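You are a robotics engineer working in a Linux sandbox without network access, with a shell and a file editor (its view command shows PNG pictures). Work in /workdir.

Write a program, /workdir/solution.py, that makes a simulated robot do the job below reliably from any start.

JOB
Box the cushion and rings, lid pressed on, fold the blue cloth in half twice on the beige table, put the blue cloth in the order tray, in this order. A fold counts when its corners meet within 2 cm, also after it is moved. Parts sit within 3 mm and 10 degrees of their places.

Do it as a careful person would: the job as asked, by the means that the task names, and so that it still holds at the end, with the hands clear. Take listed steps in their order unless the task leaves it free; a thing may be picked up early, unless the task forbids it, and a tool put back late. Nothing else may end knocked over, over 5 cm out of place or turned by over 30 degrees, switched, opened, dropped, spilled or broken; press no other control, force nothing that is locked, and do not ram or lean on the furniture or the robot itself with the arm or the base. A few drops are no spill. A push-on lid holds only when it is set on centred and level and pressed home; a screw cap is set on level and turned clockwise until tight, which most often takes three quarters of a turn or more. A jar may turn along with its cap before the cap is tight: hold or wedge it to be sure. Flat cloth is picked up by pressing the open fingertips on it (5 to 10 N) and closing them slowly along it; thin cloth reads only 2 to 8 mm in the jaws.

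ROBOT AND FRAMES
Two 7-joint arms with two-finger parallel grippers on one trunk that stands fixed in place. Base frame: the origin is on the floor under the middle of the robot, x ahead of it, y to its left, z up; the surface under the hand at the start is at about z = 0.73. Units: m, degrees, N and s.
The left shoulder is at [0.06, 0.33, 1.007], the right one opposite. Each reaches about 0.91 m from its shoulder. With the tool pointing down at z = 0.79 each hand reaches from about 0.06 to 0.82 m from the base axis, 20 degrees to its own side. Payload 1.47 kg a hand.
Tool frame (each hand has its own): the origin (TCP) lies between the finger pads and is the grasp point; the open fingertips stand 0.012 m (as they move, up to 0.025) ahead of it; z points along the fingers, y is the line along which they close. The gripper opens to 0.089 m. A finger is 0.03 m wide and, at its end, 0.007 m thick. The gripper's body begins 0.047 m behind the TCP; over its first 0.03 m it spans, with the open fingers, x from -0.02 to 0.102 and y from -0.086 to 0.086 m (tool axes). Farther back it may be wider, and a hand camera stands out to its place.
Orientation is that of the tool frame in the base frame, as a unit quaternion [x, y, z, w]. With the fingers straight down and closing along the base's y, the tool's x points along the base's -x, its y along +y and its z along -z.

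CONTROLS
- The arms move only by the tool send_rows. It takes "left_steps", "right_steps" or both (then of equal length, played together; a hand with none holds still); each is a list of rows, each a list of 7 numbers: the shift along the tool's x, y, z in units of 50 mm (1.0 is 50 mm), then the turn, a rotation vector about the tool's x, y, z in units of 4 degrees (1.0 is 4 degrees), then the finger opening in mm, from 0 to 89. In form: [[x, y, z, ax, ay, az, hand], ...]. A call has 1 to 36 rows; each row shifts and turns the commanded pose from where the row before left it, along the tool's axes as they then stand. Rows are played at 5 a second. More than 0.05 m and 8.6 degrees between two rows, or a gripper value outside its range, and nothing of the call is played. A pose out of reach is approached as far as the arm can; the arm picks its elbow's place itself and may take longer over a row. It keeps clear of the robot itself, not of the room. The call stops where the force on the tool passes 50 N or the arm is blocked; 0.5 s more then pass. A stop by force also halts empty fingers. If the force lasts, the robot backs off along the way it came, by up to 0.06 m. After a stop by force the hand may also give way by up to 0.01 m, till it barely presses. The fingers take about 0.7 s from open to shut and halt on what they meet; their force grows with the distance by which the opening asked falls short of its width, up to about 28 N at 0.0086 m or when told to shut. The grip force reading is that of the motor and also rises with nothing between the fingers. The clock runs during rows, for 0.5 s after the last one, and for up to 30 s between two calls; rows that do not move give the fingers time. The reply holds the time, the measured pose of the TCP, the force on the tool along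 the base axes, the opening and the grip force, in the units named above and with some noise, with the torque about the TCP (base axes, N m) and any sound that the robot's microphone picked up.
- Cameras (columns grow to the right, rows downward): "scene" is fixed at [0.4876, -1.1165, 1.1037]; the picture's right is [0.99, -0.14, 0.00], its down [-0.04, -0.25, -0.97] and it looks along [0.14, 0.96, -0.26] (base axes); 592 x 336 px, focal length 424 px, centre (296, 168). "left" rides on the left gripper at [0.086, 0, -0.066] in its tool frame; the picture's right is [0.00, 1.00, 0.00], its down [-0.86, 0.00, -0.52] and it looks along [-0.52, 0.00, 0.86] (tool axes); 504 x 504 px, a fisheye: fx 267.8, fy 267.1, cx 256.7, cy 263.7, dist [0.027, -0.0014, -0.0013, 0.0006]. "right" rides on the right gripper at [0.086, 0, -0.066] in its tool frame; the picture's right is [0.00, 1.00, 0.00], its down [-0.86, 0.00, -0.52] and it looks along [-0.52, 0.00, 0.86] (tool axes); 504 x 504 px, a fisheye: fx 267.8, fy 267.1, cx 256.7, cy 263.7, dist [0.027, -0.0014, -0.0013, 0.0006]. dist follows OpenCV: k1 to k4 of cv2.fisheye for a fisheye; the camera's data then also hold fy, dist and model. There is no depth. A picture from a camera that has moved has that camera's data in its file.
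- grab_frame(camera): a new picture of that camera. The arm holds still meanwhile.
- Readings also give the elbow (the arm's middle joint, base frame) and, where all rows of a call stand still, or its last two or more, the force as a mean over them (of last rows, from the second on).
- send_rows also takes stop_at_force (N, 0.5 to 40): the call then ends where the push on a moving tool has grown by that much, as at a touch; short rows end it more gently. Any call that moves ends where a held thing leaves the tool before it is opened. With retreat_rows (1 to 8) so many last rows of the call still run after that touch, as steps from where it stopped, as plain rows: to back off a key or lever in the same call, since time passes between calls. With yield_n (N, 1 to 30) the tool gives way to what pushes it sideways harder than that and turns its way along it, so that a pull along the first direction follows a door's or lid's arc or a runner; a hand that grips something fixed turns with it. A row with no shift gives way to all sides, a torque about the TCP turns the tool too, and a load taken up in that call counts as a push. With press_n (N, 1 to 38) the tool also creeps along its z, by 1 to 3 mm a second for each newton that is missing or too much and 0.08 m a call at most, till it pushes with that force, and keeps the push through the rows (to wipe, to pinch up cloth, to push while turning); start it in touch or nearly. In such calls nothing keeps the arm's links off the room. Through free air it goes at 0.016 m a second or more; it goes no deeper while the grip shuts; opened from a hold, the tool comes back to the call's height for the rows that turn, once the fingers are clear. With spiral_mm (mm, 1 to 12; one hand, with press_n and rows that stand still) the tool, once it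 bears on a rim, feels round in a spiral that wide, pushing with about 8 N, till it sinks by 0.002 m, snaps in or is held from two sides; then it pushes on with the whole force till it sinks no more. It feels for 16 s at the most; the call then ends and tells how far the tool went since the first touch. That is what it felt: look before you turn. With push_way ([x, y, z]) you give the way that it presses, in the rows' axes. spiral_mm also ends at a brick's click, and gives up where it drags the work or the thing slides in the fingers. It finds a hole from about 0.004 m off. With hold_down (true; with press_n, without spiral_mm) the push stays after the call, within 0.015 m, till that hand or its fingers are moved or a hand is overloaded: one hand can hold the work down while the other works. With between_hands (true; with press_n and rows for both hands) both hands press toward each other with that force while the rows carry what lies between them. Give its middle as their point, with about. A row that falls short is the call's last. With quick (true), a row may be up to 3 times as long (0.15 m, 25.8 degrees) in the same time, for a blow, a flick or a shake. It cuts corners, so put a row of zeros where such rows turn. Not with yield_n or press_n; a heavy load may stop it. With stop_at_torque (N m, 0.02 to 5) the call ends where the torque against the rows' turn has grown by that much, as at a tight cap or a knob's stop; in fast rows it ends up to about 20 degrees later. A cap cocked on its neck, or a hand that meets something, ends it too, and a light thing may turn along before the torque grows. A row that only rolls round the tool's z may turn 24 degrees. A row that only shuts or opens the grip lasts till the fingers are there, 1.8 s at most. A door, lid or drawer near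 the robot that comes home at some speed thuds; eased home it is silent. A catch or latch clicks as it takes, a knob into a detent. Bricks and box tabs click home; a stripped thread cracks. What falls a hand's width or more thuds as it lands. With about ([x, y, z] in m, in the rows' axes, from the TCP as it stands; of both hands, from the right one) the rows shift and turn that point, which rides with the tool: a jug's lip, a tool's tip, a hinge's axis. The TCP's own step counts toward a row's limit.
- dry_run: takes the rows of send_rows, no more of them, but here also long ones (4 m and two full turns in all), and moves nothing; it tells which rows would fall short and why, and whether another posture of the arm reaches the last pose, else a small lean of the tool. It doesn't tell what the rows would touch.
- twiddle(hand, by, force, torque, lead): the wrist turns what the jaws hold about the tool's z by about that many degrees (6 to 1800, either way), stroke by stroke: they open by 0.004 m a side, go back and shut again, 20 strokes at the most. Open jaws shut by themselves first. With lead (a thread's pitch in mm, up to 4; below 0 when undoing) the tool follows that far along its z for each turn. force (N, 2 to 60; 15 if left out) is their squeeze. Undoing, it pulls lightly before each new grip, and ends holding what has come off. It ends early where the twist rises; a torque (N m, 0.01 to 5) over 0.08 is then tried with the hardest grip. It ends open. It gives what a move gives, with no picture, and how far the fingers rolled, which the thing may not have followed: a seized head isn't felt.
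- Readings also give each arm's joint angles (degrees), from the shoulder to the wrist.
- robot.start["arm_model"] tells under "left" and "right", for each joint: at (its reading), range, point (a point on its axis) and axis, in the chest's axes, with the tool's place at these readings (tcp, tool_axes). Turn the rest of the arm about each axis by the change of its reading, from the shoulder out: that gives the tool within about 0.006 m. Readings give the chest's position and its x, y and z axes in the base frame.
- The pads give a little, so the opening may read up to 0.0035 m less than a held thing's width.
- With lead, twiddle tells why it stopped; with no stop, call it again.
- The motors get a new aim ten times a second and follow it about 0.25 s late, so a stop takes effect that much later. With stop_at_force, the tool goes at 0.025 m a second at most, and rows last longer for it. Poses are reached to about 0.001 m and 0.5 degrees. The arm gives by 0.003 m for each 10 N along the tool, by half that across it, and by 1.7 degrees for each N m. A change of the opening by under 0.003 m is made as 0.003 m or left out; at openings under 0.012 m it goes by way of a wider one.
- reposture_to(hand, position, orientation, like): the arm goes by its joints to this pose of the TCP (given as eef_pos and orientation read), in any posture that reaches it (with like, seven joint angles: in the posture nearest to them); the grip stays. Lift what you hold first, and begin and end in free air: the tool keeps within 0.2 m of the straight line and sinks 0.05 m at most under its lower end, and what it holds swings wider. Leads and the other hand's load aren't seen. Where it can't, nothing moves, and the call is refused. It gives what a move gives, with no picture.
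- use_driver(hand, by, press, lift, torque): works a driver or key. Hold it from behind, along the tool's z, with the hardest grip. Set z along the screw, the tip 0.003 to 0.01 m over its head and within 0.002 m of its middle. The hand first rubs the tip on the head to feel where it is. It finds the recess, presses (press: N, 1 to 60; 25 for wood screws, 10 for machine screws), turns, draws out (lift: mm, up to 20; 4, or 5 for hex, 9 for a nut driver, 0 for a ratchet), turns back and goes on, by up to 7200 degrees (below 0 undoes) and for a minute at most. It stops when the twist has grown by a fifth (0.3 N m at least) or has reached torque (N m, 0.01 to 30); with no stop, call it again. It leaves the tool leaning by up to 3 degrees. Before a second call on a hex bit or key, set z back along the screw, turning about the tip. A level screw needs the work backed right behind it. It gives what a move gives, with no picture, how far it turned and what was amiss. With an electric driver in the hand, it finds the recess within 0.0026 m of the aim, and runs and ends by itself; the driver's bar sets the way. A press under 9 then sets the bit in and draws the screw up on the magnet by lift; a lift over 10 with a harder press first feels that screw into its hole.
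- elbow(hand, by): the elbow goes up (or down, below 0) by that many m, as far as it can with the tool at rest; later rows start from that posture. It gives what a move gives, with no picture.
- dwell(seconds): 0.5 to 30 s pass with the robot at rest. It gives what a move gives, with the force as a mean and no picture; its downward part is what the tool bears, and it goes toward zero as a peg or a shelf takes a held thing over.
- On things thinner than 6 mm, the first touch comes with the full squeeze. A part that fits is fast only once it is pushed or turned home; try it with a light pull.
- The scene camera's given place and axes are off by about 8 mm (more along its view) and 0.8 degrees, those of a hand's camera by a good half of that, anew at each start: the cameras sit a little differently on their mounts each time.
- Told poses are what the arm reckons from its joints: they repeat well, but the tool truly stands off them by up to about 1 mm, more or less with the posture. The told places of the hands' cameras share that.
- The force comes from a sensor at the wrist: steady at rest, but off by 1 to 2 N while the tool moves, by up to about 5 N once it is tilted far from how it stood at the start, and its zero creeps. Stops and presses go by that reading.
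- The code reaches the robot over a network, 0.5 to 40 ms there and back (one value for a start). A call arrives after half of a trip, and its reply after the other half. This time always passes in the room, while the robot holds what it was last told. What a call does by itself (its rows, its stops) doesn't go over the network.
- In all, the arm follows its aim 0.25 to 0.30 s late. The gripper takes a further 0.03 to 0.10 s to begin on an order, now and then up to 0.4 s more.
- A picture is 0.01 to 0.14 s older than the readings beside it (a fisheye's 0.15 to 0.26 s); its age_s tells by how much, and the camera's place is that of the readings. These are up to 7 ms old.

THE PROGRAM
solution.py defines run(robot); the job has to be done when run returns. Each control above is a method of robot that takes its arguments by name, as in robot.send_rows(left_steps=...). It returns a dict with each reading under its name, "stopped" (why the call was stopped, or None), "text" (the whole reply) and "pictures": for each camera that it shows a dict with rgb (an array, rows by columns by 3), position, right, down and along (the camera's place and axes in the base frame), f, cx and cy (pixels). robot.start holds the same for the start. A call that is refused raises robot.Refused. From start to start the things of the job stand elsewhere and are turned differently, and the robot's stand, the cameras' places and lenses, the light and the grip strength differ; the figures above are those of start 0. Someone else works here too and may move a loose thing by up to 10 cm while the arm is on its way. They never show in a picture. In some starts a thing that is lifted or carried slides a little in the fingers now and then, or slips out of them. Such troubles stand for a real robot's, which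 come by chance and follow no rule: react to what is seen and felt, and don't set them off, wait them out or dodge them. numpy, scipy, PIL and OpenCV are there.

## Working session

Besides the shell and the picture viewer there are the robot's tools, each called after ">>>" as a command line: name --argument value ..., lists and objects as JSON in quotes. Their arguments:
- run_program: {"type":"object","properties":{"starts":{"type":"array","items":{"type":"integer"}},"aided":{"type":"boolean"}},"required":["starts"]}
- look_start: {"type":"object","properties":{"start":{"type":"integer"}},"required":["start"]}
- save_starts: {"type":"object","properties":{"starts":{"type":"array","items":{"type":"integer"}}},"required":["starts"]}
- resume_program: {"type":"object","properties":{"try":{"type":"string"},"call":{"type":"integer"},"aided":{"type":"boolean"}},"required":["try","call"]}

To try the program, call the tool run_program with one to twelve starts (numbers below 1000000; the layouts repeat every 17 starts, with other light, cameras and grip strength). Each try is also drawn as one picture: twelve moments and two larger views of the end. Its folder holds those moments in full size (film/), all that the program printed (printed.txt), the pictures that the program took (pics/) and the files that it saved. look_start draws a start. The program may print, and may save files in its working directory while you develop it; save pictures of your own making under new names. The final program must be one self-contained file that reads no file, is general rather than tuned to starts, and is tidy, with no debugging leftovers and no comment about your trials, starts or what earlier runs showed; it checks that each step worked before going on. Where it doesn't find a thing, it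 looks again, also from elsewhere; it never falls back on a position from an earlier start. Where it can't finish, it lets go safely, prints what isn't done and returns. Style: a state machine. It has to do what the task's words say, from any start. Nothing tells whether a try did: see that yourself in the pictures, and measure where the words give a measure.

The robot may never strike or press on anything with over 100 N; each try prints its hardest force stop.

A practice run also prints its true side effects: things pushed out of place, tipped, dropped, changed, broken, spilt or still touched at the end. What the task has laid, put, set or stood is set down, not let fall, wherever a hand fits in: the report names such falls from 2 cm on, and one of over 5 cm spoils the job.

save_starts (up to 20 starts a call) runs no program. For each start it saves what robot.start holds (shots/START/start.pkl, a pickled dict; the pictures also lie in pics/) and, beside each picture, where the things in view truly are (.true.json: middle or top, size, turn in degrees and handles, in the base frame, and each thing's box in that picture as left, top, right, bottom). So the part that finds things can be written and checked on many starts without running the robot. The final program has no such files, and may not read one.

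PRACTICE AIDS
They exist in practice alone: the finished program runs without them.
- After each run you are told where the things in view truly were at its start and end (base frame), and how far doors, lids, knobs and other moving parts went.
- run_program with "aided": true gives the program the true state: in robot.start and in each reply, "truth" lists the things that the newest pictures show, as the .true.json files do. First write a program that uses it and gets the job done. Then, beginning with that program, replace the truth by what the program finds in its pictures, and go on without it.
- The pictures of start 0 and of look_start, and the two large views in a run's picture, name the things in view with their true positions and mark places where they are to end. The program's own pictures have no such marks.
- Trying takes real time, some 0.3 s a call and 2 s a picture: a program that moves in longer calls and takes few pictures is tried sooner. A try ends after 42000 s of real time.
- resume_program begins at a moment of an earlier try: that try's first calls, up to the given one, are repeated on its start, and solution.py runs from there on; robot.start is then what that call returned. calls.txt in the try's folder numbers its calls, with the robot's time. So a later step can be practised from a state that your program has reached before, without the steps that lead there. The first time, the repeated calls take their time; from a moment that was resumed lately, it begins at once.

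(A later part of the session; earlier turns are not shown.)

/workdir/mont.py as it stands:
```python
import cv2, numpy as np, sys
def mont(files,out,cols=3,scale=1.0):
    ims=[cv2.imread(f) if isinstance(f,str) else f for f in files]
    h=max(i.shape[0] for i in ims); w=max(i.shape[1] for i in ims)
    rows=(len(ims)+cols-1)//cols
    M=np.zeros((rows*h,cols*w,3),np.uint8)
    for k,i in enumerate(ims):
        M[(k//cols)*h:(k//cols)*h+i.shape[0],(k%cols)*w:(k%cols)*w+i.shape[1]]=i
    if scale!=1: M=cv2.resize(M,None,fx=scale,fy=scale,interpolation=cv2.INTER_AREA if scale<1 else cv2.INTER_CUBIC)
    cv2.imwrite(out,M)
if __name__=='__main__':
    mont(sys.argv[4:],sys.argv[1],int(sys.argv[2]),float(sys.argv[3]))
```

View /workdir/v/a.png

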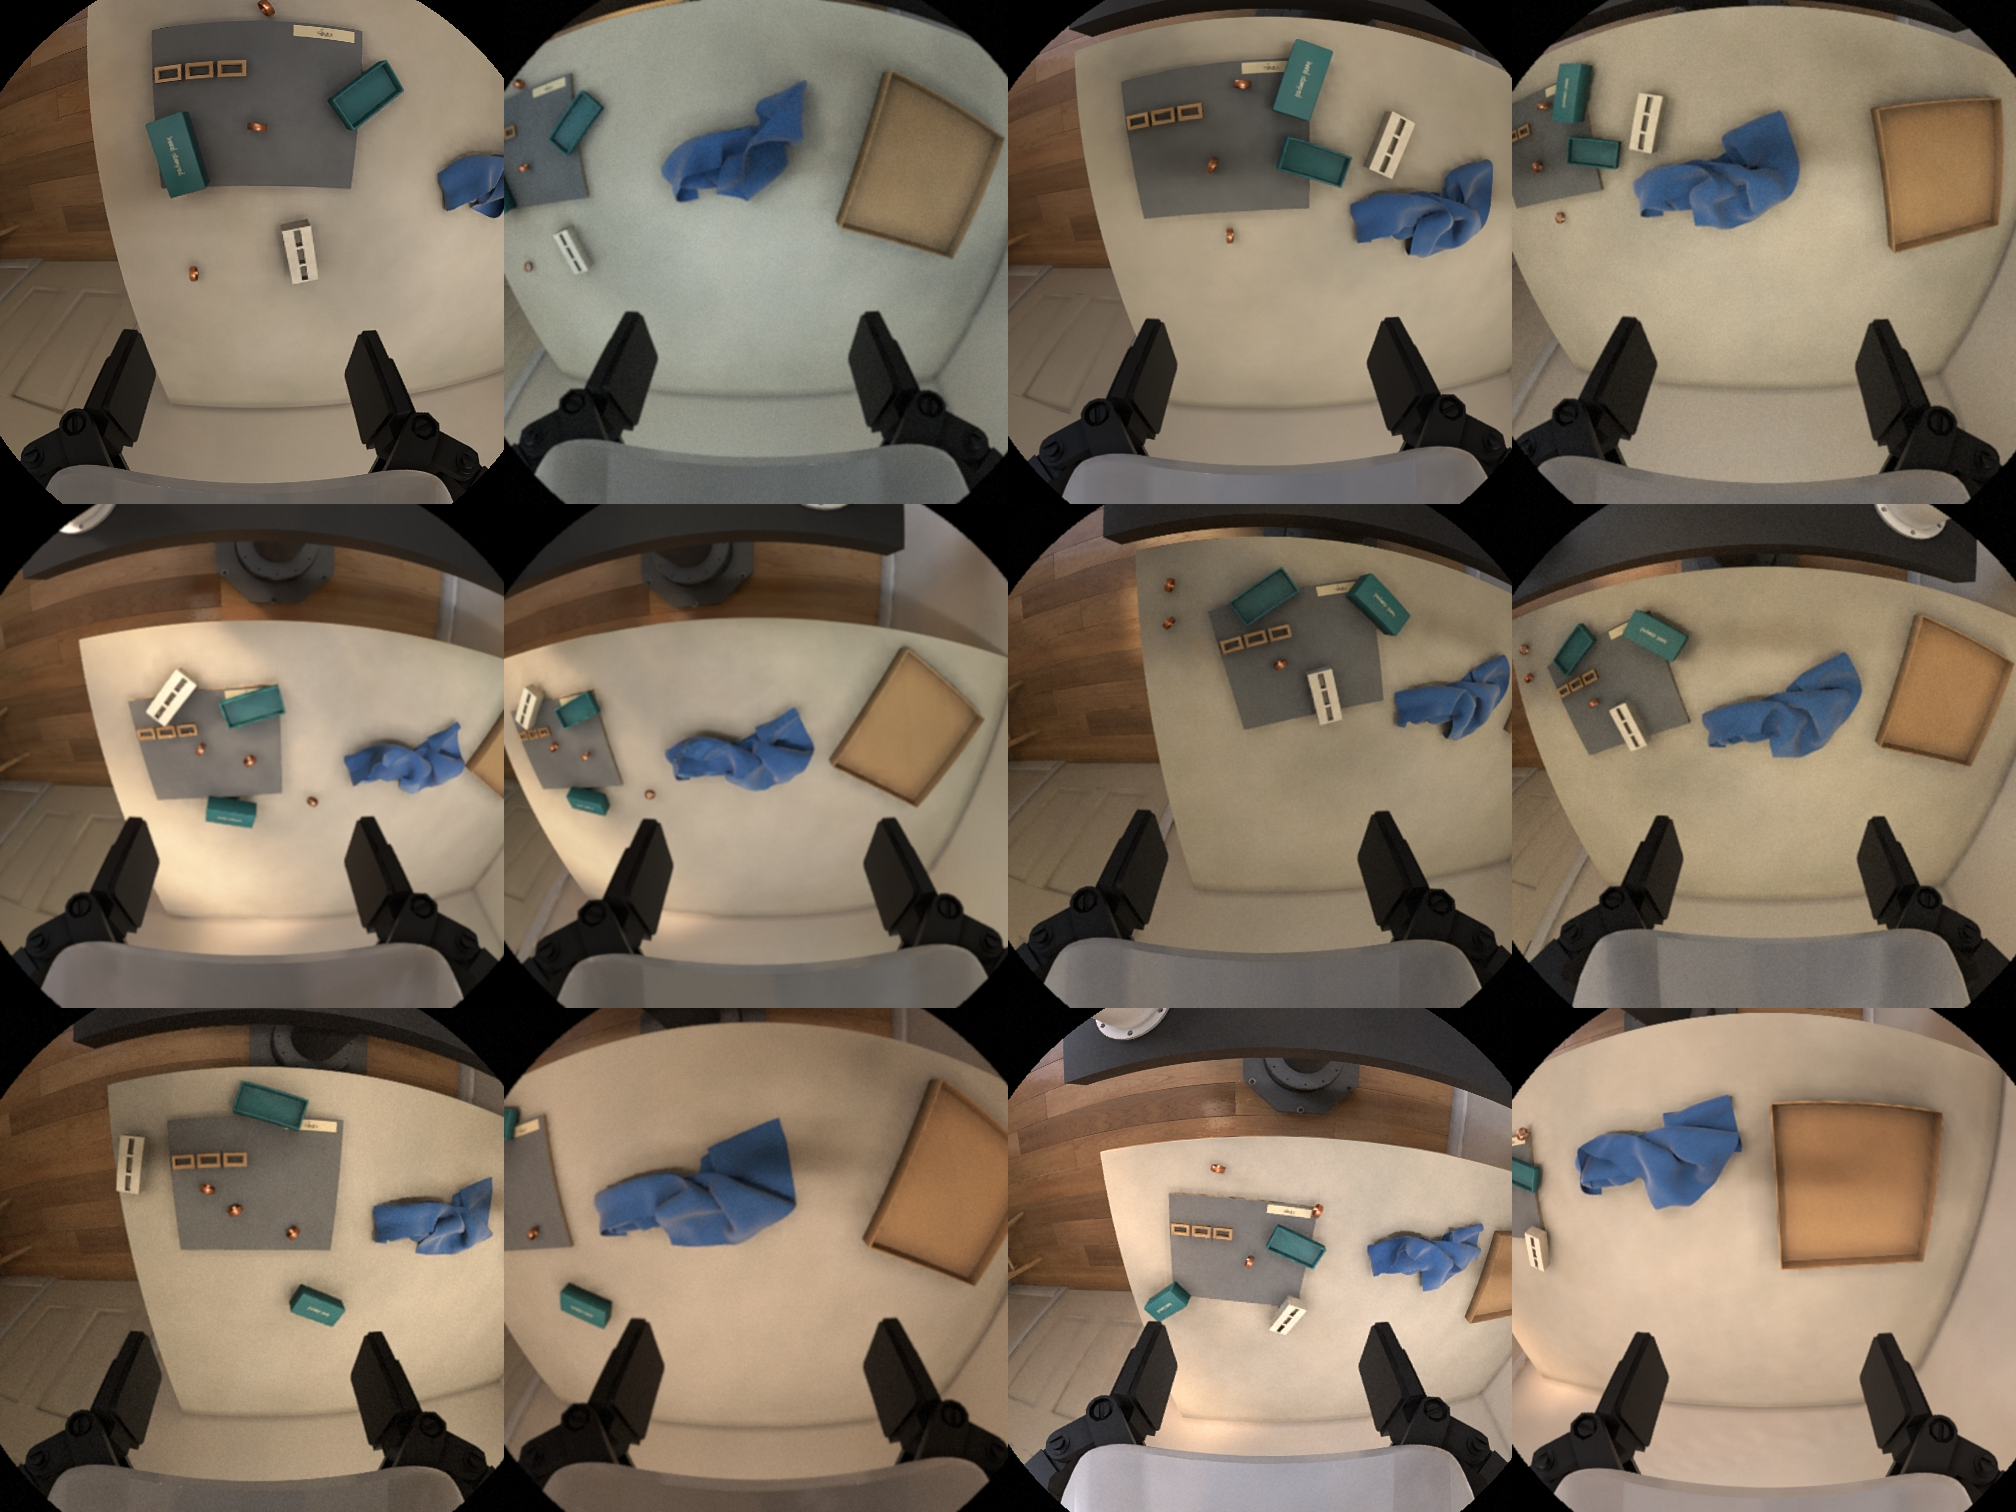

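View /workdir/v/b.png

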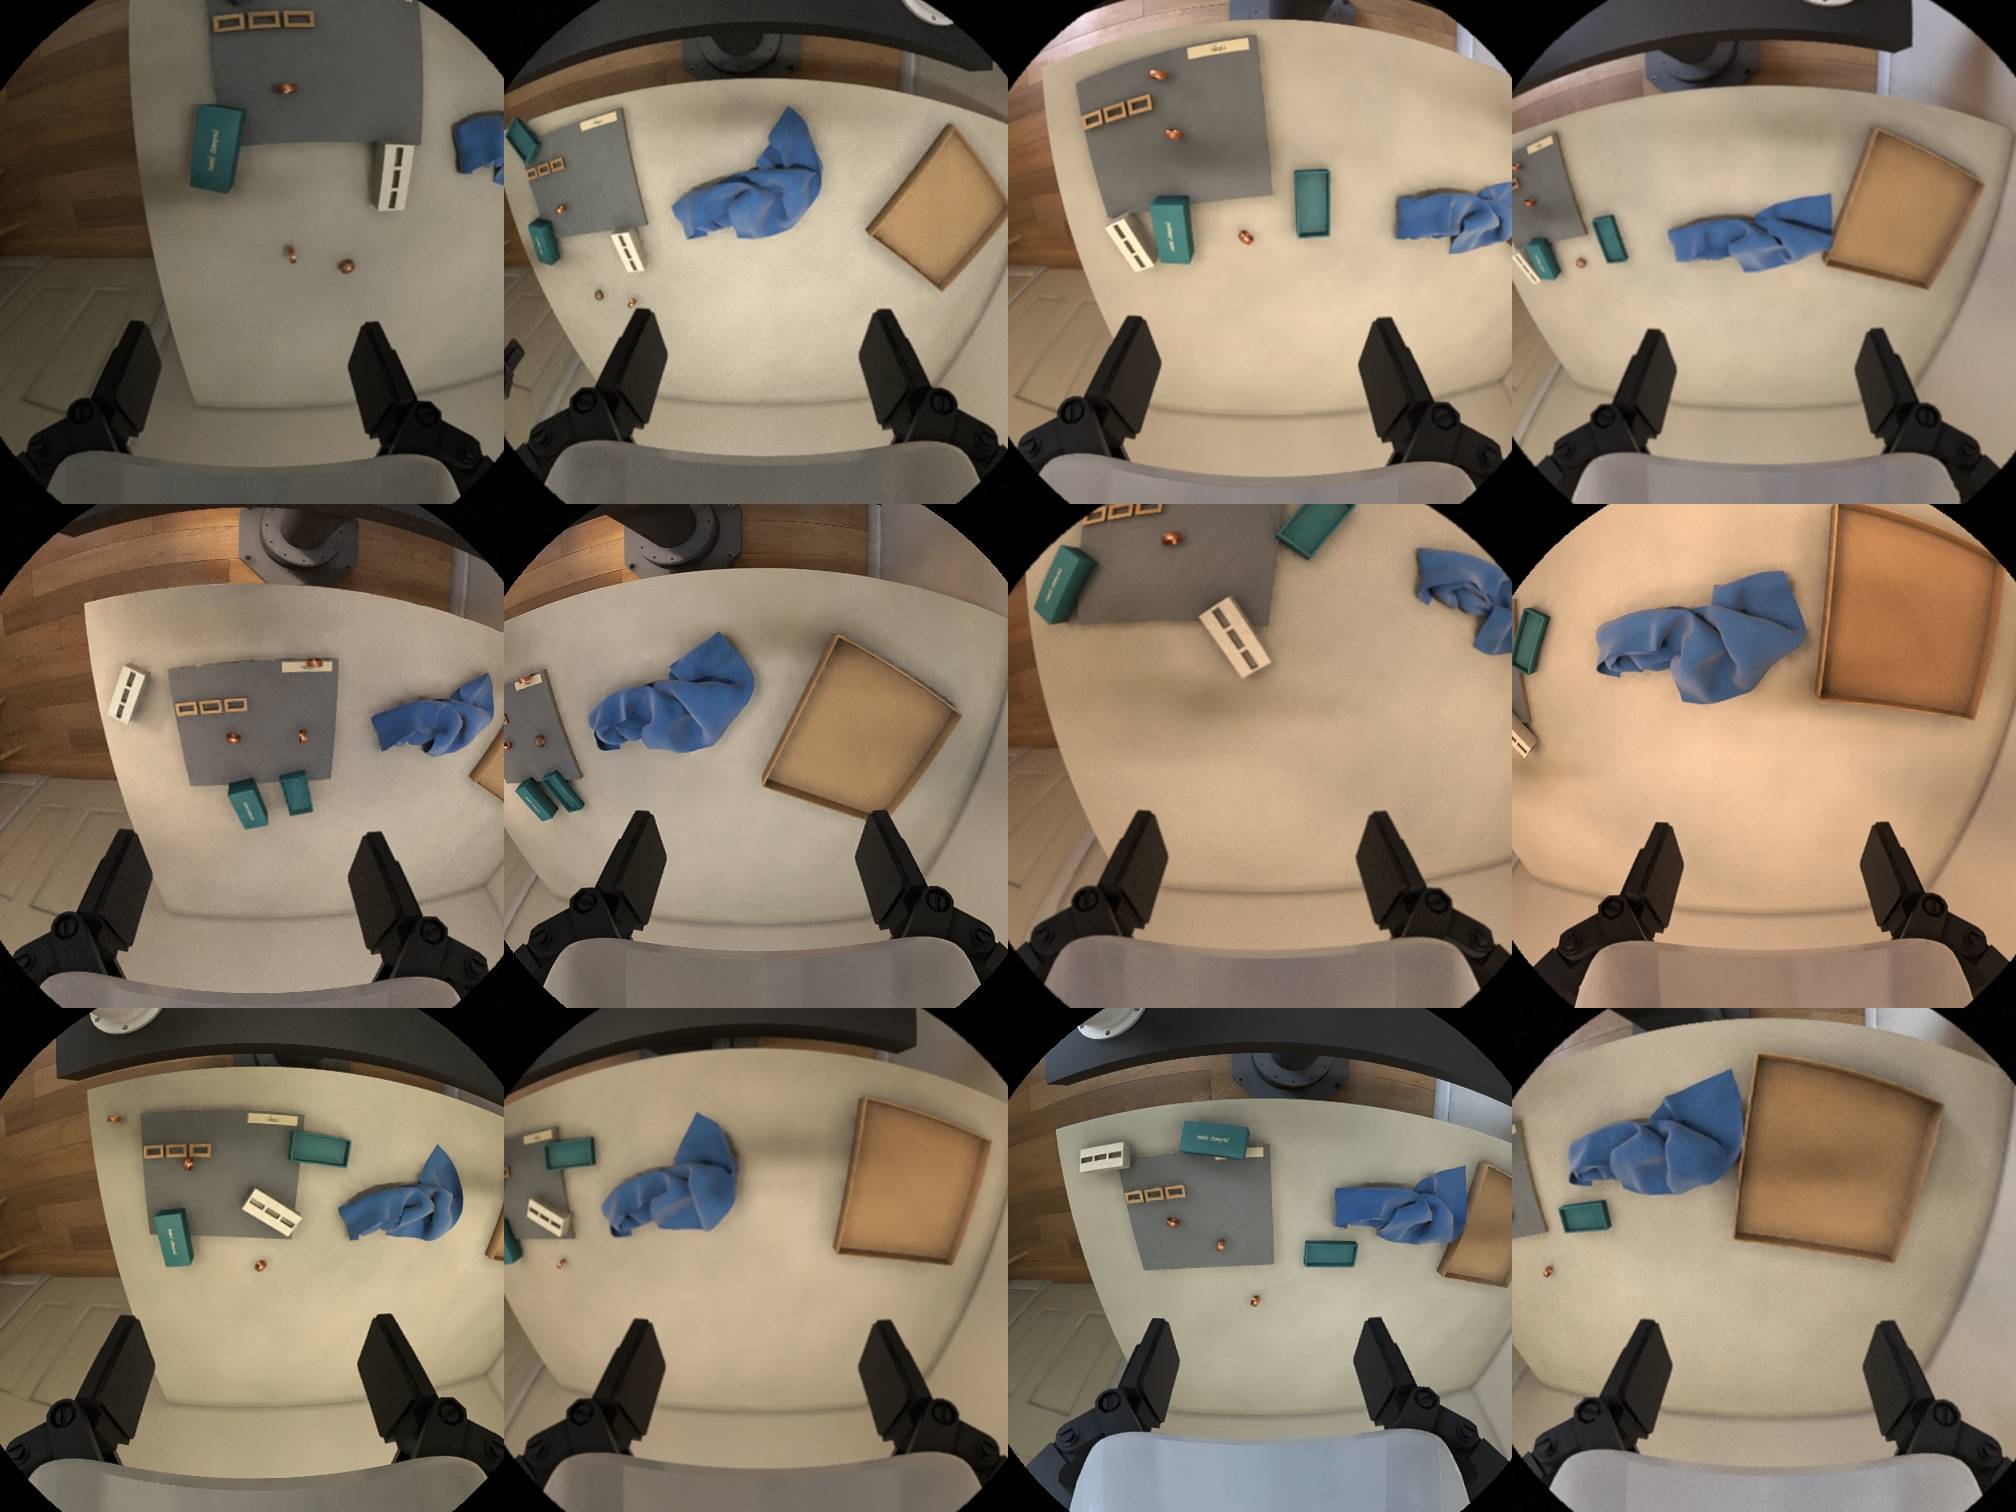

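View /workdir/v/c.png

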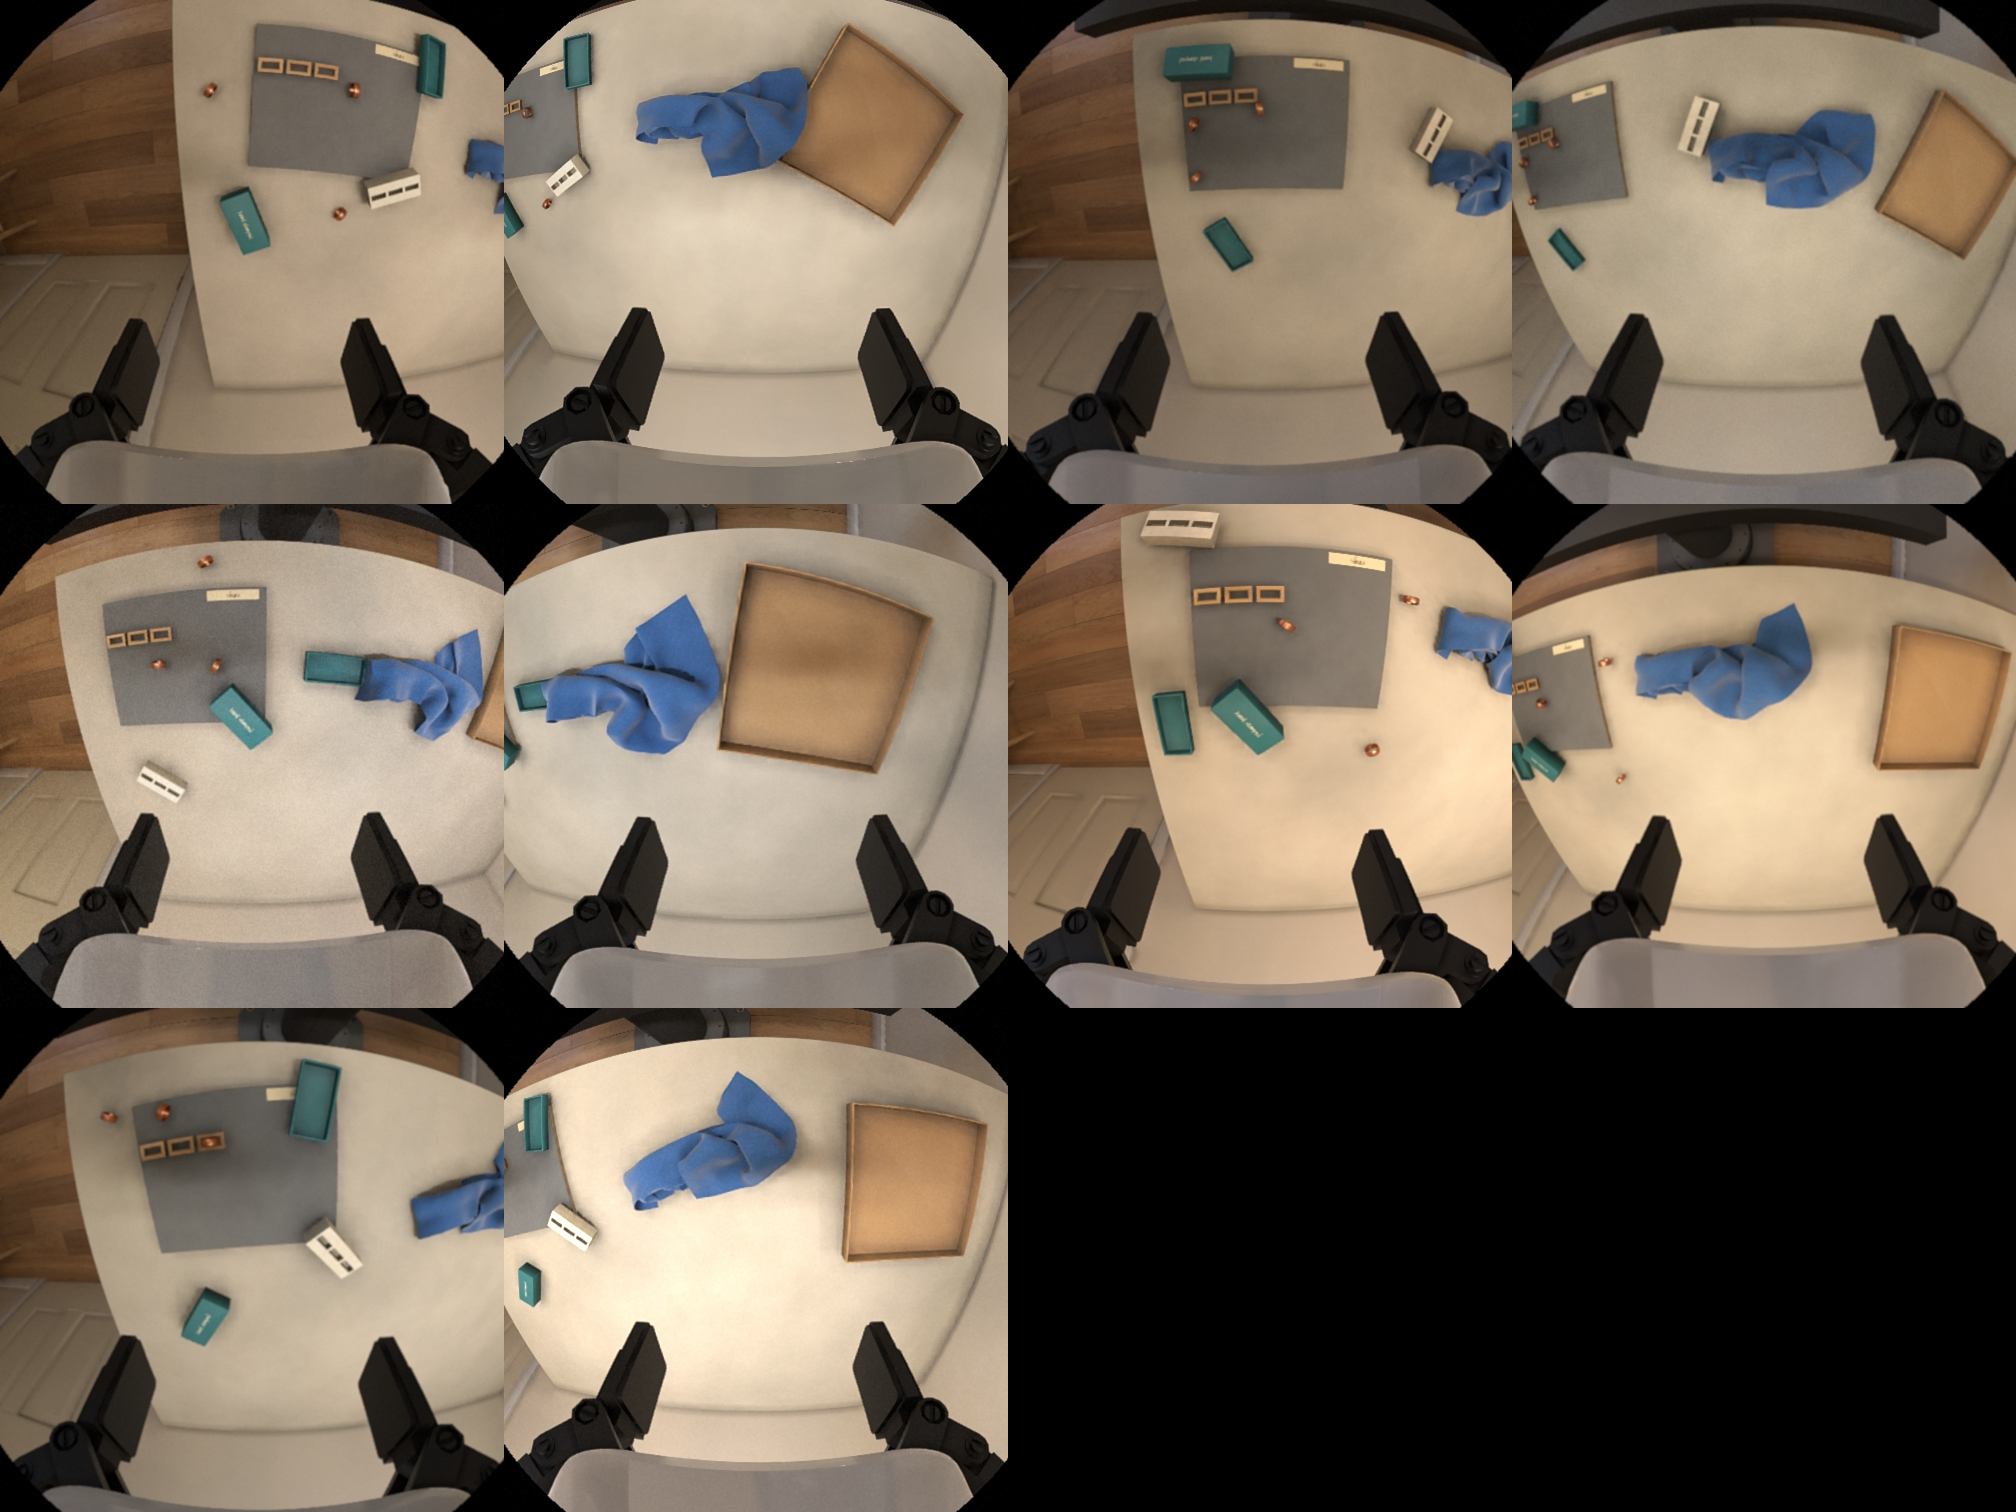

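```bash
mkdir -p /workdir/dev && cd /workdir && cat > dev/base0.py <<'E'
import numpy as np, cv2, pickle, time
from scipy.spatial.transform import Rotation as Rot

def down(yaw):
    """Tool pointing down; yaw 0 = camera on the robot's side, looking along +x."""
    return Rot.from_euler('z', yaw, degrees=True).as_matrix() @ np.diag([-1., 1., -1.])

class Bot:
    def __init__(s, robot):
        s.r = robot; s.last = robot.start
        s.grip = {h: min(89, s.last[h+'_grip_width']*1000) for h in ('left','right')}
        for h in s.grip:
            if s.last[h+'_grasp_force']>3: s.grip[h]=0
        s.log=[]
    def pose(s, h):
        return np.array(s.last[h+'_eef_pos']), Rot.from_quat(s.last[h+'_orientation']).as_matrix()
    def plan(s, h, pts, step=0.04, turn=8.0):
        p, R = s.pose(h); out=[]
        for q, Q in pts:
            q=np.array(q,float); Q = R if Q is None else Q
            rv = Rot.from_matrix(R.T@Q).as_rotvec()
            n = max(1, int(np.ceil(max(np.linalg.norm(q-p)/step, np.degrees(np.linalg.norm(rv))/turn))))
            for i in range(1,n+1):
                out.append((p+(q-p)*i/n, R@Rot.from_rotvec(rv*i/n).as_matrix()))
            p,R=q,Q
        return out
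    def rows(s, h, poses, grip=None):
        p,R=s.pose(h); rows=[]
        g=s.grip[h] if grip is None else grip
        for k,(q,Q) in enumerate(poses):
            gg = g[k] if np.ndim(g) else g
            rows.append([*(R.T@(q-p)/0.05), *(np.degrees(Rot.from_matrix(R.T@Q).as_rotvec())/4), float(gg)])
            p,R=q,Q
        s.grip[h]=rows[-1][-1]
        return [[float(x) for x in r] for r in rows]
    def send(s, **kw):
        t=time.time()
        s.last = s.r.send_rows(**kw)
        if s.last['stopped']: print('STOPPED', s.last['stopped'])
        return s.last
    def move(s, h, p, R=None, grip=None, step=0.04, turn=8.0, **kw):
        return s.path(h, [(p,R)], grip, step, turn, **kw)
    def path(s, h, pts, grip=None, step=0.04, turn=8.0, **kw):
        poses = s.plan(h, pts, step, turn)
        while poses:
            r = s.send(**{h+'_steps': s.rows(h, poses[:36], grip)}, **kw)
            poses = poses[36:]
            if r['stopped']: break
        return r
    def both(s, L, Rr, gl=None, gr=None, step=0.04, turn=8.0, **kw):
        """L, Rr: lists of equal length of waypoints"""
        cur={h:s.pose(h) for h in ('left','right')}; out={'left':[],'right':[]}
        for a,b in zip(L,Rr):
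            n=1; seg={}
            for h,(q,Q) in (('left',a),('right',b)):
                p,R=cur[h]; q=np.array(q,float); Q=R if Q is None else Q
                rv=Rot.from_matrix(R.T@Q).as_rotvec(); seg[h]=(p,R,q,rv); cur[h]=(q,Q)
                n=max(n,int(np.ceil(max(np.linalg.norm(q-p)/step,np.degrees(np.linalg.norm(rv))/turn))))
            for h,(p,R,q,rv) in seg.items():
                out[h]+=[(p+(q-p)*i/n,R@Rot.from_rotvec(rv*i/n).as_matrix()) for i in range(1,n+1)]
        while out['left']:
            r=s.send(left_steps=s.rows('left',out['left'][:36],gl),right_steps=s.rows('right',out['right'][:36],gr),**kw)
            out={h:v[36:] for h,v in out.items()}
            if r['stopped']: break
        return r
    def jaws(s, h, mm, n=1, **kw):
        g0=s.grip[h]; s.grip[h]=mm
        return s.send(**{h+'_steps': [[0,0,0,0,0,0,float(g0+(mm-g0)*(i+1)/n)] for i in range(n)]}, **kw)
    def snap(s, cam):
        r = s.r.grab_frame(camera=cam)
        s.lastpic=r
        return r['pictures'][cam]
    def show(s,h,tag=''):
        r=s.last
        print(tag,'t',r['time'],r[h+'_eef_pos'],'F',r[h+'_contact_force'],'M',r[h+'_moment'],'w',r[h+'_grip_width'],r[h+'_grasp_force'])
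def thing(r,name):
    T=r['truth']; T=T['things'] if isinstance(T,dict) else T
    return [t for t in T if t['name']==name]
E
cat > dev/e1.py <<'E'
def run(robot):
    b=Bot(robot)
    print(type(robot.start['truth']), str(robot.start['truth'])[:300])
    T=robot.start
    out=[]
    h='right'
    first=True
    for name in ['ring cushion','ring box','ring box lid','copper ring']:
        t=thing(T,name)[0]; c=np.array(t['centre'])
        for dy in (0,90):
            yaw=(t['yaw']+dy+90)%180-90
            R=down(yaw)
            p=c+R@np.array([-0.03,0,-0.055]) 
            t0=time.time()
            b.move(h,[*b.pose(h)[0][:2],0.86]); 
            r=b.path(h,[([p[0],p[1],0.86],R),(p,R)])
            t1=time.time()
            if first: print(r['text'], list(r.keys()), list(r['pictures'].keys()))
            pic=b.snap(h)
            if first: print(b.lastpic['text'], list(b.lastpic.keys()), list(b.lastpic['pictures'].keys()))
            first=False
            print(name,yaw,p.round(4),b.last[h+'_eef_pos'],b.last['right_joint angles'],'real',round(t1-t0,1),round(time.time()-t1,1),b.last['time'])
            out.append((name,pic,b.pose(h),b.lastpic.get('truth')))
    pickle.dump(out,open('e1.pkl','wb'))
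E
cat dev/base0.py dev/e1.py > solution.py
```

```text
(no output)
```

>>> run_program --starts '[0]' --aided true

```text
start 0: the program ran to its end; ended at 25 s after 24 calls; force stops 0; side effects: none; picture: runs/002_start0/film.png
truly, at the start (base frame, m): ring box middle [0.346, -0.172, 0.746], turned 132.0 degrees; ring cushion middle [0.556, -0.238, 0.742], turned -166.0 degrees; copper ring middle [0.394, -0.297, 0.75], turned -97.0 degrees; copper ring middle [0.593, -0.387, 0.741], turned 5.0 degrees; copper ring middle [0.251, -0.288, 0.741], turned -143.0 degrees; ring box lid middle [0.422, -0.386, 0.754], turned 14.0 degrees; blue cloth middle [0.414, 0.066, 0.751], its own corners [[0.482, 0.007, 0.731], [0.414, 0.086, 0.731], [0.319, 0.152, 0.731], [0.475, 0.034, 0.736]], 18% lying open; beige table top [0.596, 0.052, 0.73], turned 90.0 degrees; order tray top [0.431, 0.35, 0.734], turned -103.0 degrees; grey work board middle [0.366, -0.298, 0.737], turned -90.0 degrees; order tray middle [0.431, 0.35, 0.744], turned -103.0 degrees
truly, at the end (base frame, m): ring box middle [0.346, -0.172, 0.746], turned 132.0 degrees; ring cushion middle [0.556, -0.238, 0.742], turned -166.0 degrees; copper ring middle [0.394, -0.297, 0.75], turned -97.0 degrees; copper ring middle [0.593, -0.387, 0.741], turned 5.0 degrees; copper ring middle [0.251, -0.288, 0.741], turned -143.0 degrees; ring box lid middle [0.422, -0.386, 0.754], turned 14.0 degrees; blue cloth middle [0.414, 0.066, 0.751], its own corners [[0.482, 0.007, 0.731], [0.414, 0.086, 0.731], [0.319, 0.152, 0.731], [0.475, 0.034, 0.736]], 18% lying open; beige table top [0.596, 0.052, 0.73], turned 90.0 degrees; order tray top [0.431, 0.35, 0.734], turned -103.0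 degrees; grey work board middle [0.366, -0.298, 0.737], turned -90.0 degrees; purple bead middle [0.574, -0.338, 0.521], turned -90.0 degrees; copper cube middle [0.636, -0.338, 0.521], turned -90.0 degrees; black work board middle [0.636, -0.243, 0.516], turned -90.0 degrees; order tray middle [0.431, 0.35, 0.744], turned -103.0 degrees
0.238, 0.742], 'size': [0.083, 0.037, 0.024], 'yaw': -166.0, 'tilt': 0, 'foot_top_z': [0.73, 0.754]}, {'name': 'co
time: 3.1
left_eef_pos: [0.4537, 0.0908, 1.0369]
left_orientation: [0.0, 1.0, 0.0, 0.0]
left_contact_force: [0.1, -0.1, -0.2]
left_moment: [0.02, 0.0, 0.0]
left_grip_width: 0.0889
left_grasp_force: 0.0
left_joint angles: [28.7, -3.6, 2.5, 109.5, 0.1, 74.1, -148.9]
left_elbow: [0.089, 0.3119, 1.3029]
right_eef_pos: [0.5858, -0.2307, 0.7972]
right_orientation: [-0.121, 0.993, -0.002, 0.001]
right_contact_force: [0.2, 0.3, -0.1]
right_moment: [-0.02, 0.04, 0.01]
right_grip_width: 0.0889
right_grasp_force: 0.0
right_joint angles: [140.7, -42.1, -123.2, 110.1, -44.9, 53.2, -153.8]
right_elbow: [0.2559, -0.434, 1.2049]
right joints allow a turn about the tool's z of: [350.0, -30.0]
chest position: [-0.0002, 0.0001, 1.0068]
chest axes: [[1.0, 0.0001, 0.0], [-0.0001, 1.0, 0.0], [0.0, 0.0, 1.0]] ['stopped', 'text', 'time', 'left_eef_pos', 'left_orientation', 'left_contact_force', 'left_moment', 'left_grip_width', 'left_grasp_force', 'left_joint angles', 'left_elbow', 'right_eef_pos', 'right_orientation', 'right_contact_force', 'right_moment', 'right_grip_width', 'right_grasp_force', 'right_joint angles', 'right_elbow', "right joints allow a turn about the tool's z of", 'chest position', 'chest axes', 'truth', 'pictures'] []
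taken ['stopped', 'text', 'taken', 'truth', 'pictures'] ['right']
ring cushion 14.0 [ 0.5851 -0.2307  0.797 ] [0.5858, -0.2307, 0.7972] [140.7, -42.1, -123.2, 110.1, -44.9, 53.2, -153.8] real 1.6 0.7 3.1
ring cushion -76.0 [ 0.5633 -0.2671  0.797 ] [0.5637, -0.2666, 0.7976] [144.8, -29.4, -135.5, 118.0, -29.5, 44.2, -76.7] real 2.2 0.6 7.5
ring box -48.0 [ 0.3661 -0.1943  0.801 ] [0.366, -0.1939, 0.802] [142.2, 14.4, -114.6, 155.2, 24.5, 33.3, -125.8] real 1.7 0.6 10.7
ring box 42.0 [ 0.3683 -0.1519  0.801 ] [0.3692, -0.1623, 0.8599] [175.4, 15.3, -146.2, 149.6, 11.2, 44.0, -175.5] real 1.7 0.7 13.9
ring box lid 14.0 [ 0.4511 -0.3787  0.809 ] [0.3733, -0.1702, 0.8588] [174.1, 14.9, -146.2, 149.4, 10.4, 44.0, -175.5] real 0.8 0.6 15.4
ring box lid -76.0 [ 0.4293 -0.4151  0.809 ] [0.4288, -0.4148, 0.8081] [126.7, 0.1, -139.6, 147.0, -0.1, 33.4, -116.6] real 2.0 0.6 19.4
copper ring 83.0 [ 0.3977 -0.2672  0.805 ] [0.4153, -0.3519, 0.8602] [171.8, 12.0, -175.2, 148.9, 1.2, 43.4, -175.6] real 1.8 0.6 22.6
copper ring -7.0 [ 0.4238 -0.3007  0.805 ] [0.4234, -0.3013, 0.8047] [151.0, 2.3, -146.1, 150.0, 2.0, 32.1, -169.9] real 1.4 0.6 25.5
```

```bash
cd /workdir; ls runs/002_start0 runs/002_start0/pics; cat runs/002_start0/calls.txt | cut -c1-200 | head -8; python3 mont.py v/a.png 3 1.3 $(ls runs/002_start0/pics/*right.png | sed -n '2,4p;6,7p;9p')
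```

```text
runs/002_start0:
calls.txt
e1.pkl
film
film.png
pics
printed.txt
solution.py

runs/002_start0/pics:
000_left.json
000_left.png
000_right.json
000_right.png
000_scene.json
000_scene.png
003_right.json
003_right.png
007_right.json
007_right.png
010_right.json
010_right.png
014_right.json
014_right.png
017_right.json
017_right.png
021_right.json
021_right.png
024_right.json
024_right.png
028_right.json
028_right.png
1 1.4 s send_rows
2 3.1 s send_rows
3 3.1 s grab_frame
4 4.1 s send_rows
5 7.5 s send_rows
6 7.5 s grab_frame
7 8.5 s send_rows
8 10.7 s send_rows
```

View /workdir/v/a.png

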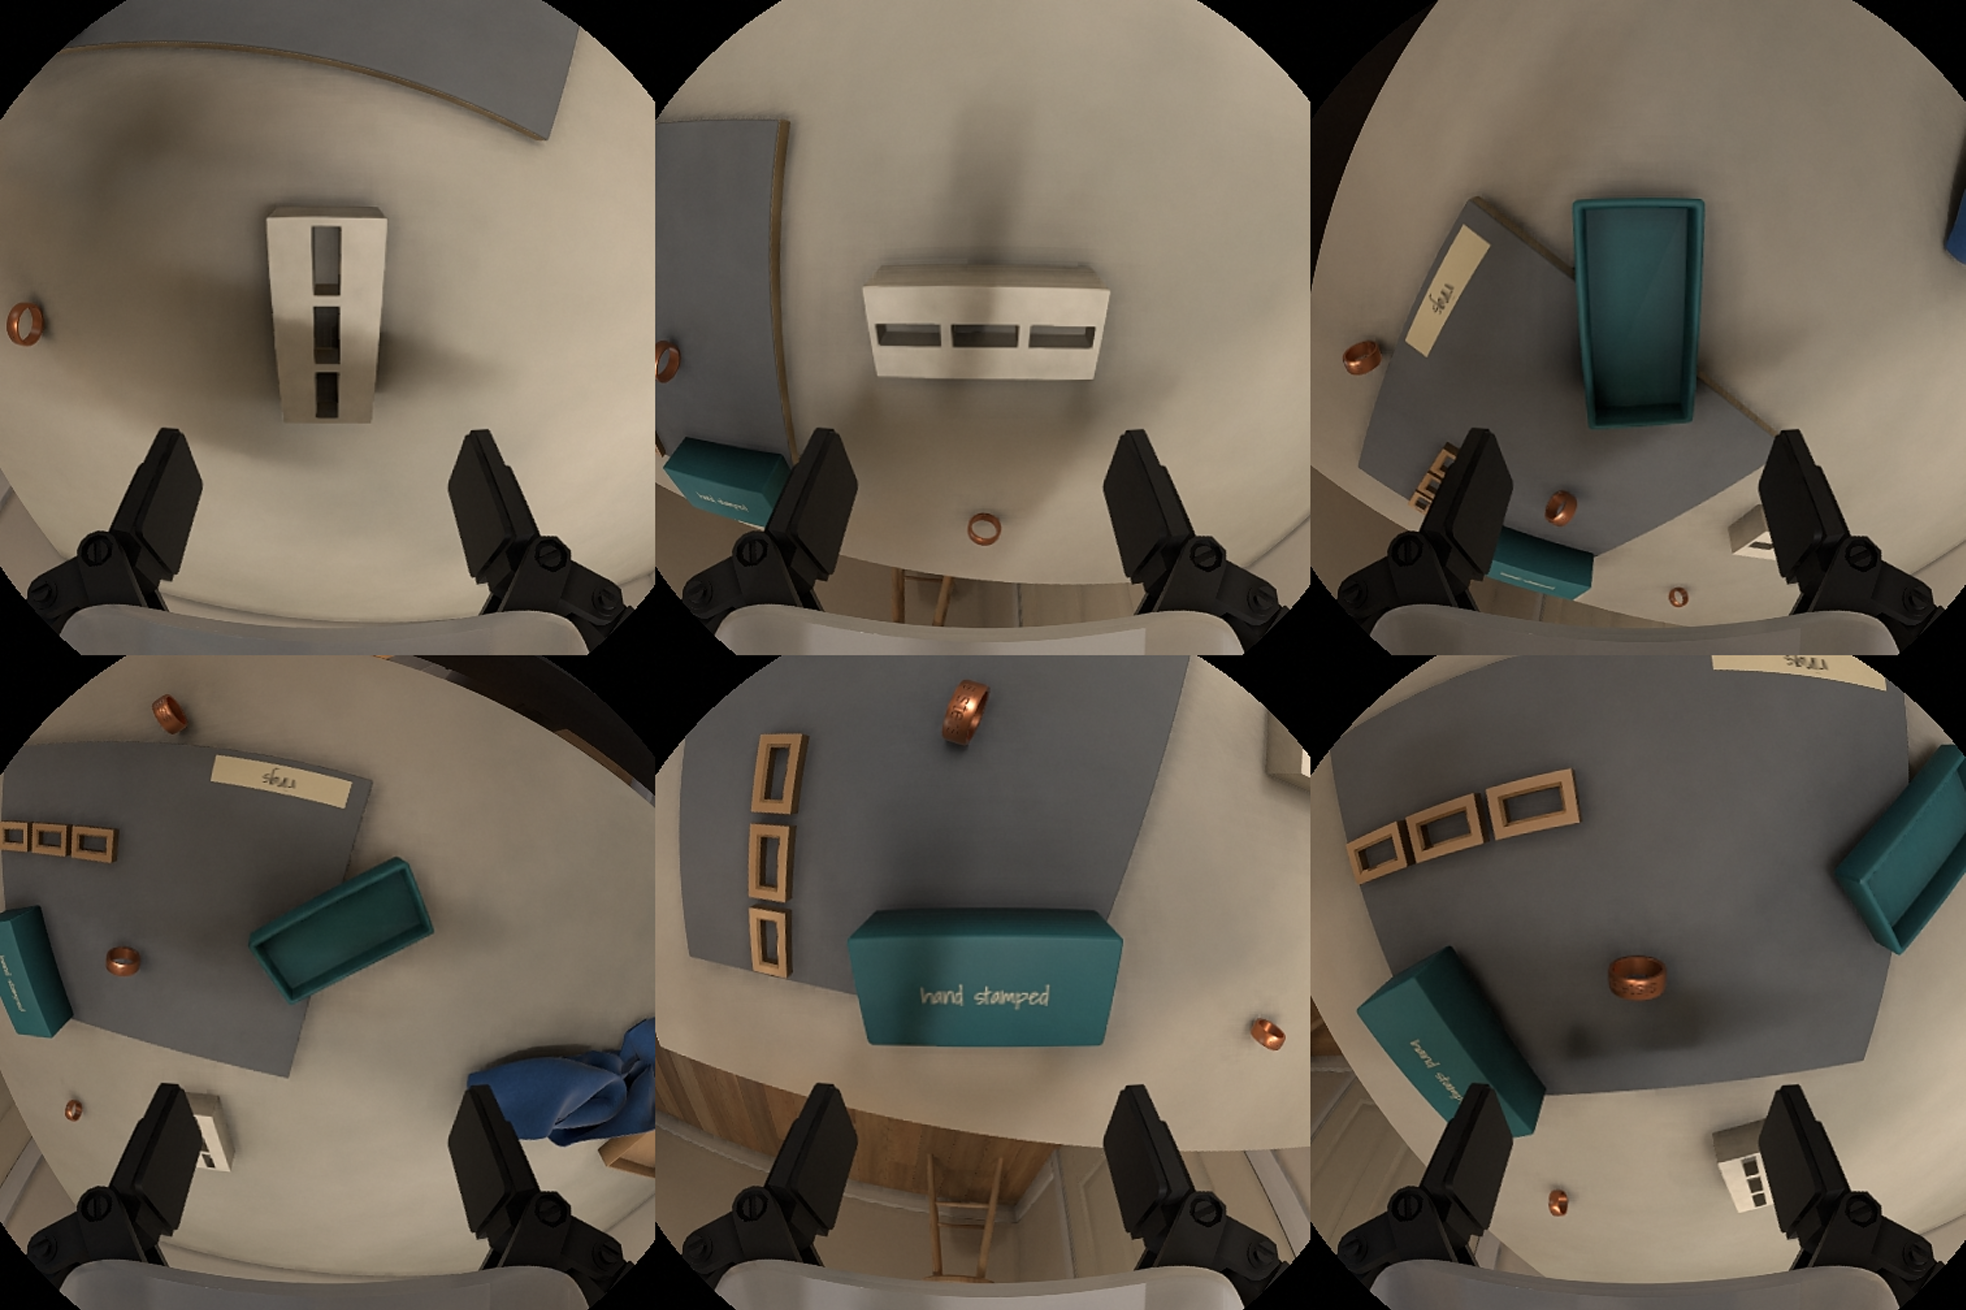

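```bash
cd /workdir; cat >> dev/base0.py <<'E'
def pinch(b,h,xy,yaw,open_mm=40,z=0.73,f=7,n=8):
    R=down(yaw)
    p,_=b.pose(h)
    b.path(h,[([xy[0],xy[1],0.84],R),([xy[0],xy[1],z+0.033],R)],grip=open_mm)
    b.move(h,[xy[0],xy[1],z+0.012],R,step=0.004,stop_at_force=4); b.show(h,'touch')
    b.jaws(h,open_mm,3,press_n=f); b.show(h,'press')
    b.jaws(h,0,n,press_n=f); b.show(h,'closed')
def cloth(r):
    t=thing(r,'blue cloth')
    return t[0] if t else None
E
cat > dev/e2.py <<'E'
def run(robot):
    b=Bot(robot)
    c=cloth(robot.start); C=np.array(c['own_corners']); m=np.array(c['centre'])
    b.move('left',[m[0]+0.06,m[1],0.90],down(0)); b.snap('left')
    d=(m-C[2])[:2]; d/=np.linalg.norm(d)
    g=C[2][:2]+0.025*d
    yaw=np.degrees(np.arctan2(d[1],d[0])); print(yaw)
    pinch(b,'left',g,yaw)
    b.snap('left')
    b.path('left',[([g[0],g[1],0.85],None),([0.45,0.10,1.22],down(0))]); b.show('left','up')
    print(cloth(b.r.grab_frame(camera='scene')))
    b.snap('left')
    b.r.dwell(seconds=2)
    print(cloth(b.r.grab_frame(camera='scene')))
    R=down(-90)@Rot.from_euler('y',0,degrees=True).as_matrix()
    Rr=Rot.from_euler('x',60,degrees=True).as_matrix()@down(-90)
    b.move('right',[0.45,-0.12,0.98],Rr); b.show('right')
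    b.snap('right')
    b.move('left',[0.45,0.10,1.22],down(-90));b.snap('right')
    b.move('left',[0.45,0.10,1.22],down(-180));b.snap('right')
E
cat dev/base0.py dev/e2.py > solution.py
```

```text
(no output)
```

>>> run_program --starts '[0]' --aided true

```text
start 0: the program ran to its end; ended at 24 s after 18 calls; force stops 0; side effects: care cloth is still touched; picture: runs/003_start0/film.png
truly, at the start (base frame, m): ring box middle [0.346, -0.172, 0.746], turned 132.0 degrees; ring cushion middle [0.556, -0.238, 0.742], turned -166.0 degrees; copper ring middle [0.394, -0.297, 0.75], turned -97.0 degrees; copper ring middle [0.593, -0.387, 0.741], turned 5.0 degrees; copper ring middle [0.251, -0.288, 0.741], turned -143.0 degrees; ring box lid middle [0.422, -0.386, 0.754], turned 14.0 degrees; blue cloth middle [0.414, 0.066, 0.751], its own corners [[0.482, 0.007, 0.731], [0.414, 0.086, 0.731], [0.319, 0.152, 0.731], [0.475, 0.034, 0.736]], 18% lying open; beige table top [0.596, 0.052, 0.73], turned 90.0 degrees; order tray top [0.431, 0.35, 0.734], turned -103.0 degrees; grey work board middle [0.366, -0.298, 0.737], turned -90.0 degrees; order tray middle [0.431, 0.35, 0.744], turned -103.0 degrees
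truly, at the end (base frame, m): ring box middle [0.346, -0.172, 0.746], turned 132.0 degrees; ring cushion middle [0.556, -0.238, 0.742], turned -166.0 degrees; copper ring middle [0.394, -0.297, 0.75], turned -97.0 degrees; copper ring middle [0.593, -0.387, 0.741], turned 5.0 degrees; copper ring middle [0.251, -0.288, 0.741], turned -143.0 degrees; ring box lid middle [0.422, -0.386, 0.754], turned 14.0 degrees; blue cloth middle [0.462, 0.069, 1.027], its own corners [[0.486, 0.076, 0.819], [0.462, 0.017, 0.943], [0.44, 0.124, 1.207], [0.495, 0.062, 0.988]], 11% lying open; beige table top [0.596, 0.052, 0.73], turned 90.0 degrees; order tray top [0.431, 0.35, 0.734], turned -103.0 degrees; grey work board middle [0.366, -0.298, 0.737], turned -90.0 degrees
-42.15338308418391
STOPPED stopped in row 4 (left hand): the force on the tool changed by as much as was asked; the commanded pose now lies on the row's line, as far along as the tool got
touch t 5.0 [0.3376, 0.1346, 0.7562] F [0.3, -0.3, 1.3] M [0.0, -0.03, 0.02] w 0.0403 0.2
press t 6.2 [0.3385, 0.1348, 0.7558] F [-1.8, 0.9, 10.2] M [-0.07, -0.03, 0.0] w 0.0408 1.6
closed t 9.7 [0.3389, 0.1353, 0.7565] F [-0.7, 1.3, 8.8] M [0.02, -0.07, 0.01] w 0.0031 18.6
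up t 12.9 [0.4491, 0.0997, 1.2188] F [0.6, 0.3, -0.4] M [-0.05, 0.08, -0.02] w 0.0031 17.7
{'name': 'blue cloth', 'centre': [0.485, 0.096, 1.026], 'corners': [[0.411, 0.083, 0.882], [0.449, 0.036, 0.918], [0.57, 0.119, 0.969], [0.538, 0.152, 0.929]], 'top_z': 1.211, 'own_corners': [[0.482, 0.107, 0.818], [0.548, 0.088, 0.948], [0.424, 0.099, 1.206], [0.5, 0.119, 0.983]], 'lies_open': 0.11}
{'name': 'blue cloth', 'centre': [0.483, 0.099, 1.026], 'corners': [[0.407, 0.091, 0.909], [0.432, 0.048, 0.918], [0.563, 0.101, 0.966], [0.536, 0.154, 0.92]], 'top_z': 1.211, 'own_corners': [[0.484, 0.118, 0.818], [0.534, 0.082, 0.943], [0.424, 0.099, 1.206], [0.501, 0.125, 0.987]], 'lies_open': 0.11}
 t 18.8 [0.4501, -0.1197, 0.9807] F [-0.2, 0.5, -0.1] M [-0.01, -0.02, -0.03] w 0.0889 0.1
```

```bash
cd /workdir; ls runs/003_start0/pics | grep png | tr '\n' ' '; python3 mont.py v/a.png 4 0.9 $(ls runs/003_start0/pics/*.png | sed -n '4,11p')
```

```text
000_left.png 000_right.png 000_scene.png 002_left.png 008_left.png 011_scene.png 012_left.png 014_scene.png 016_right.png 019_right.png 021_right.png 
```

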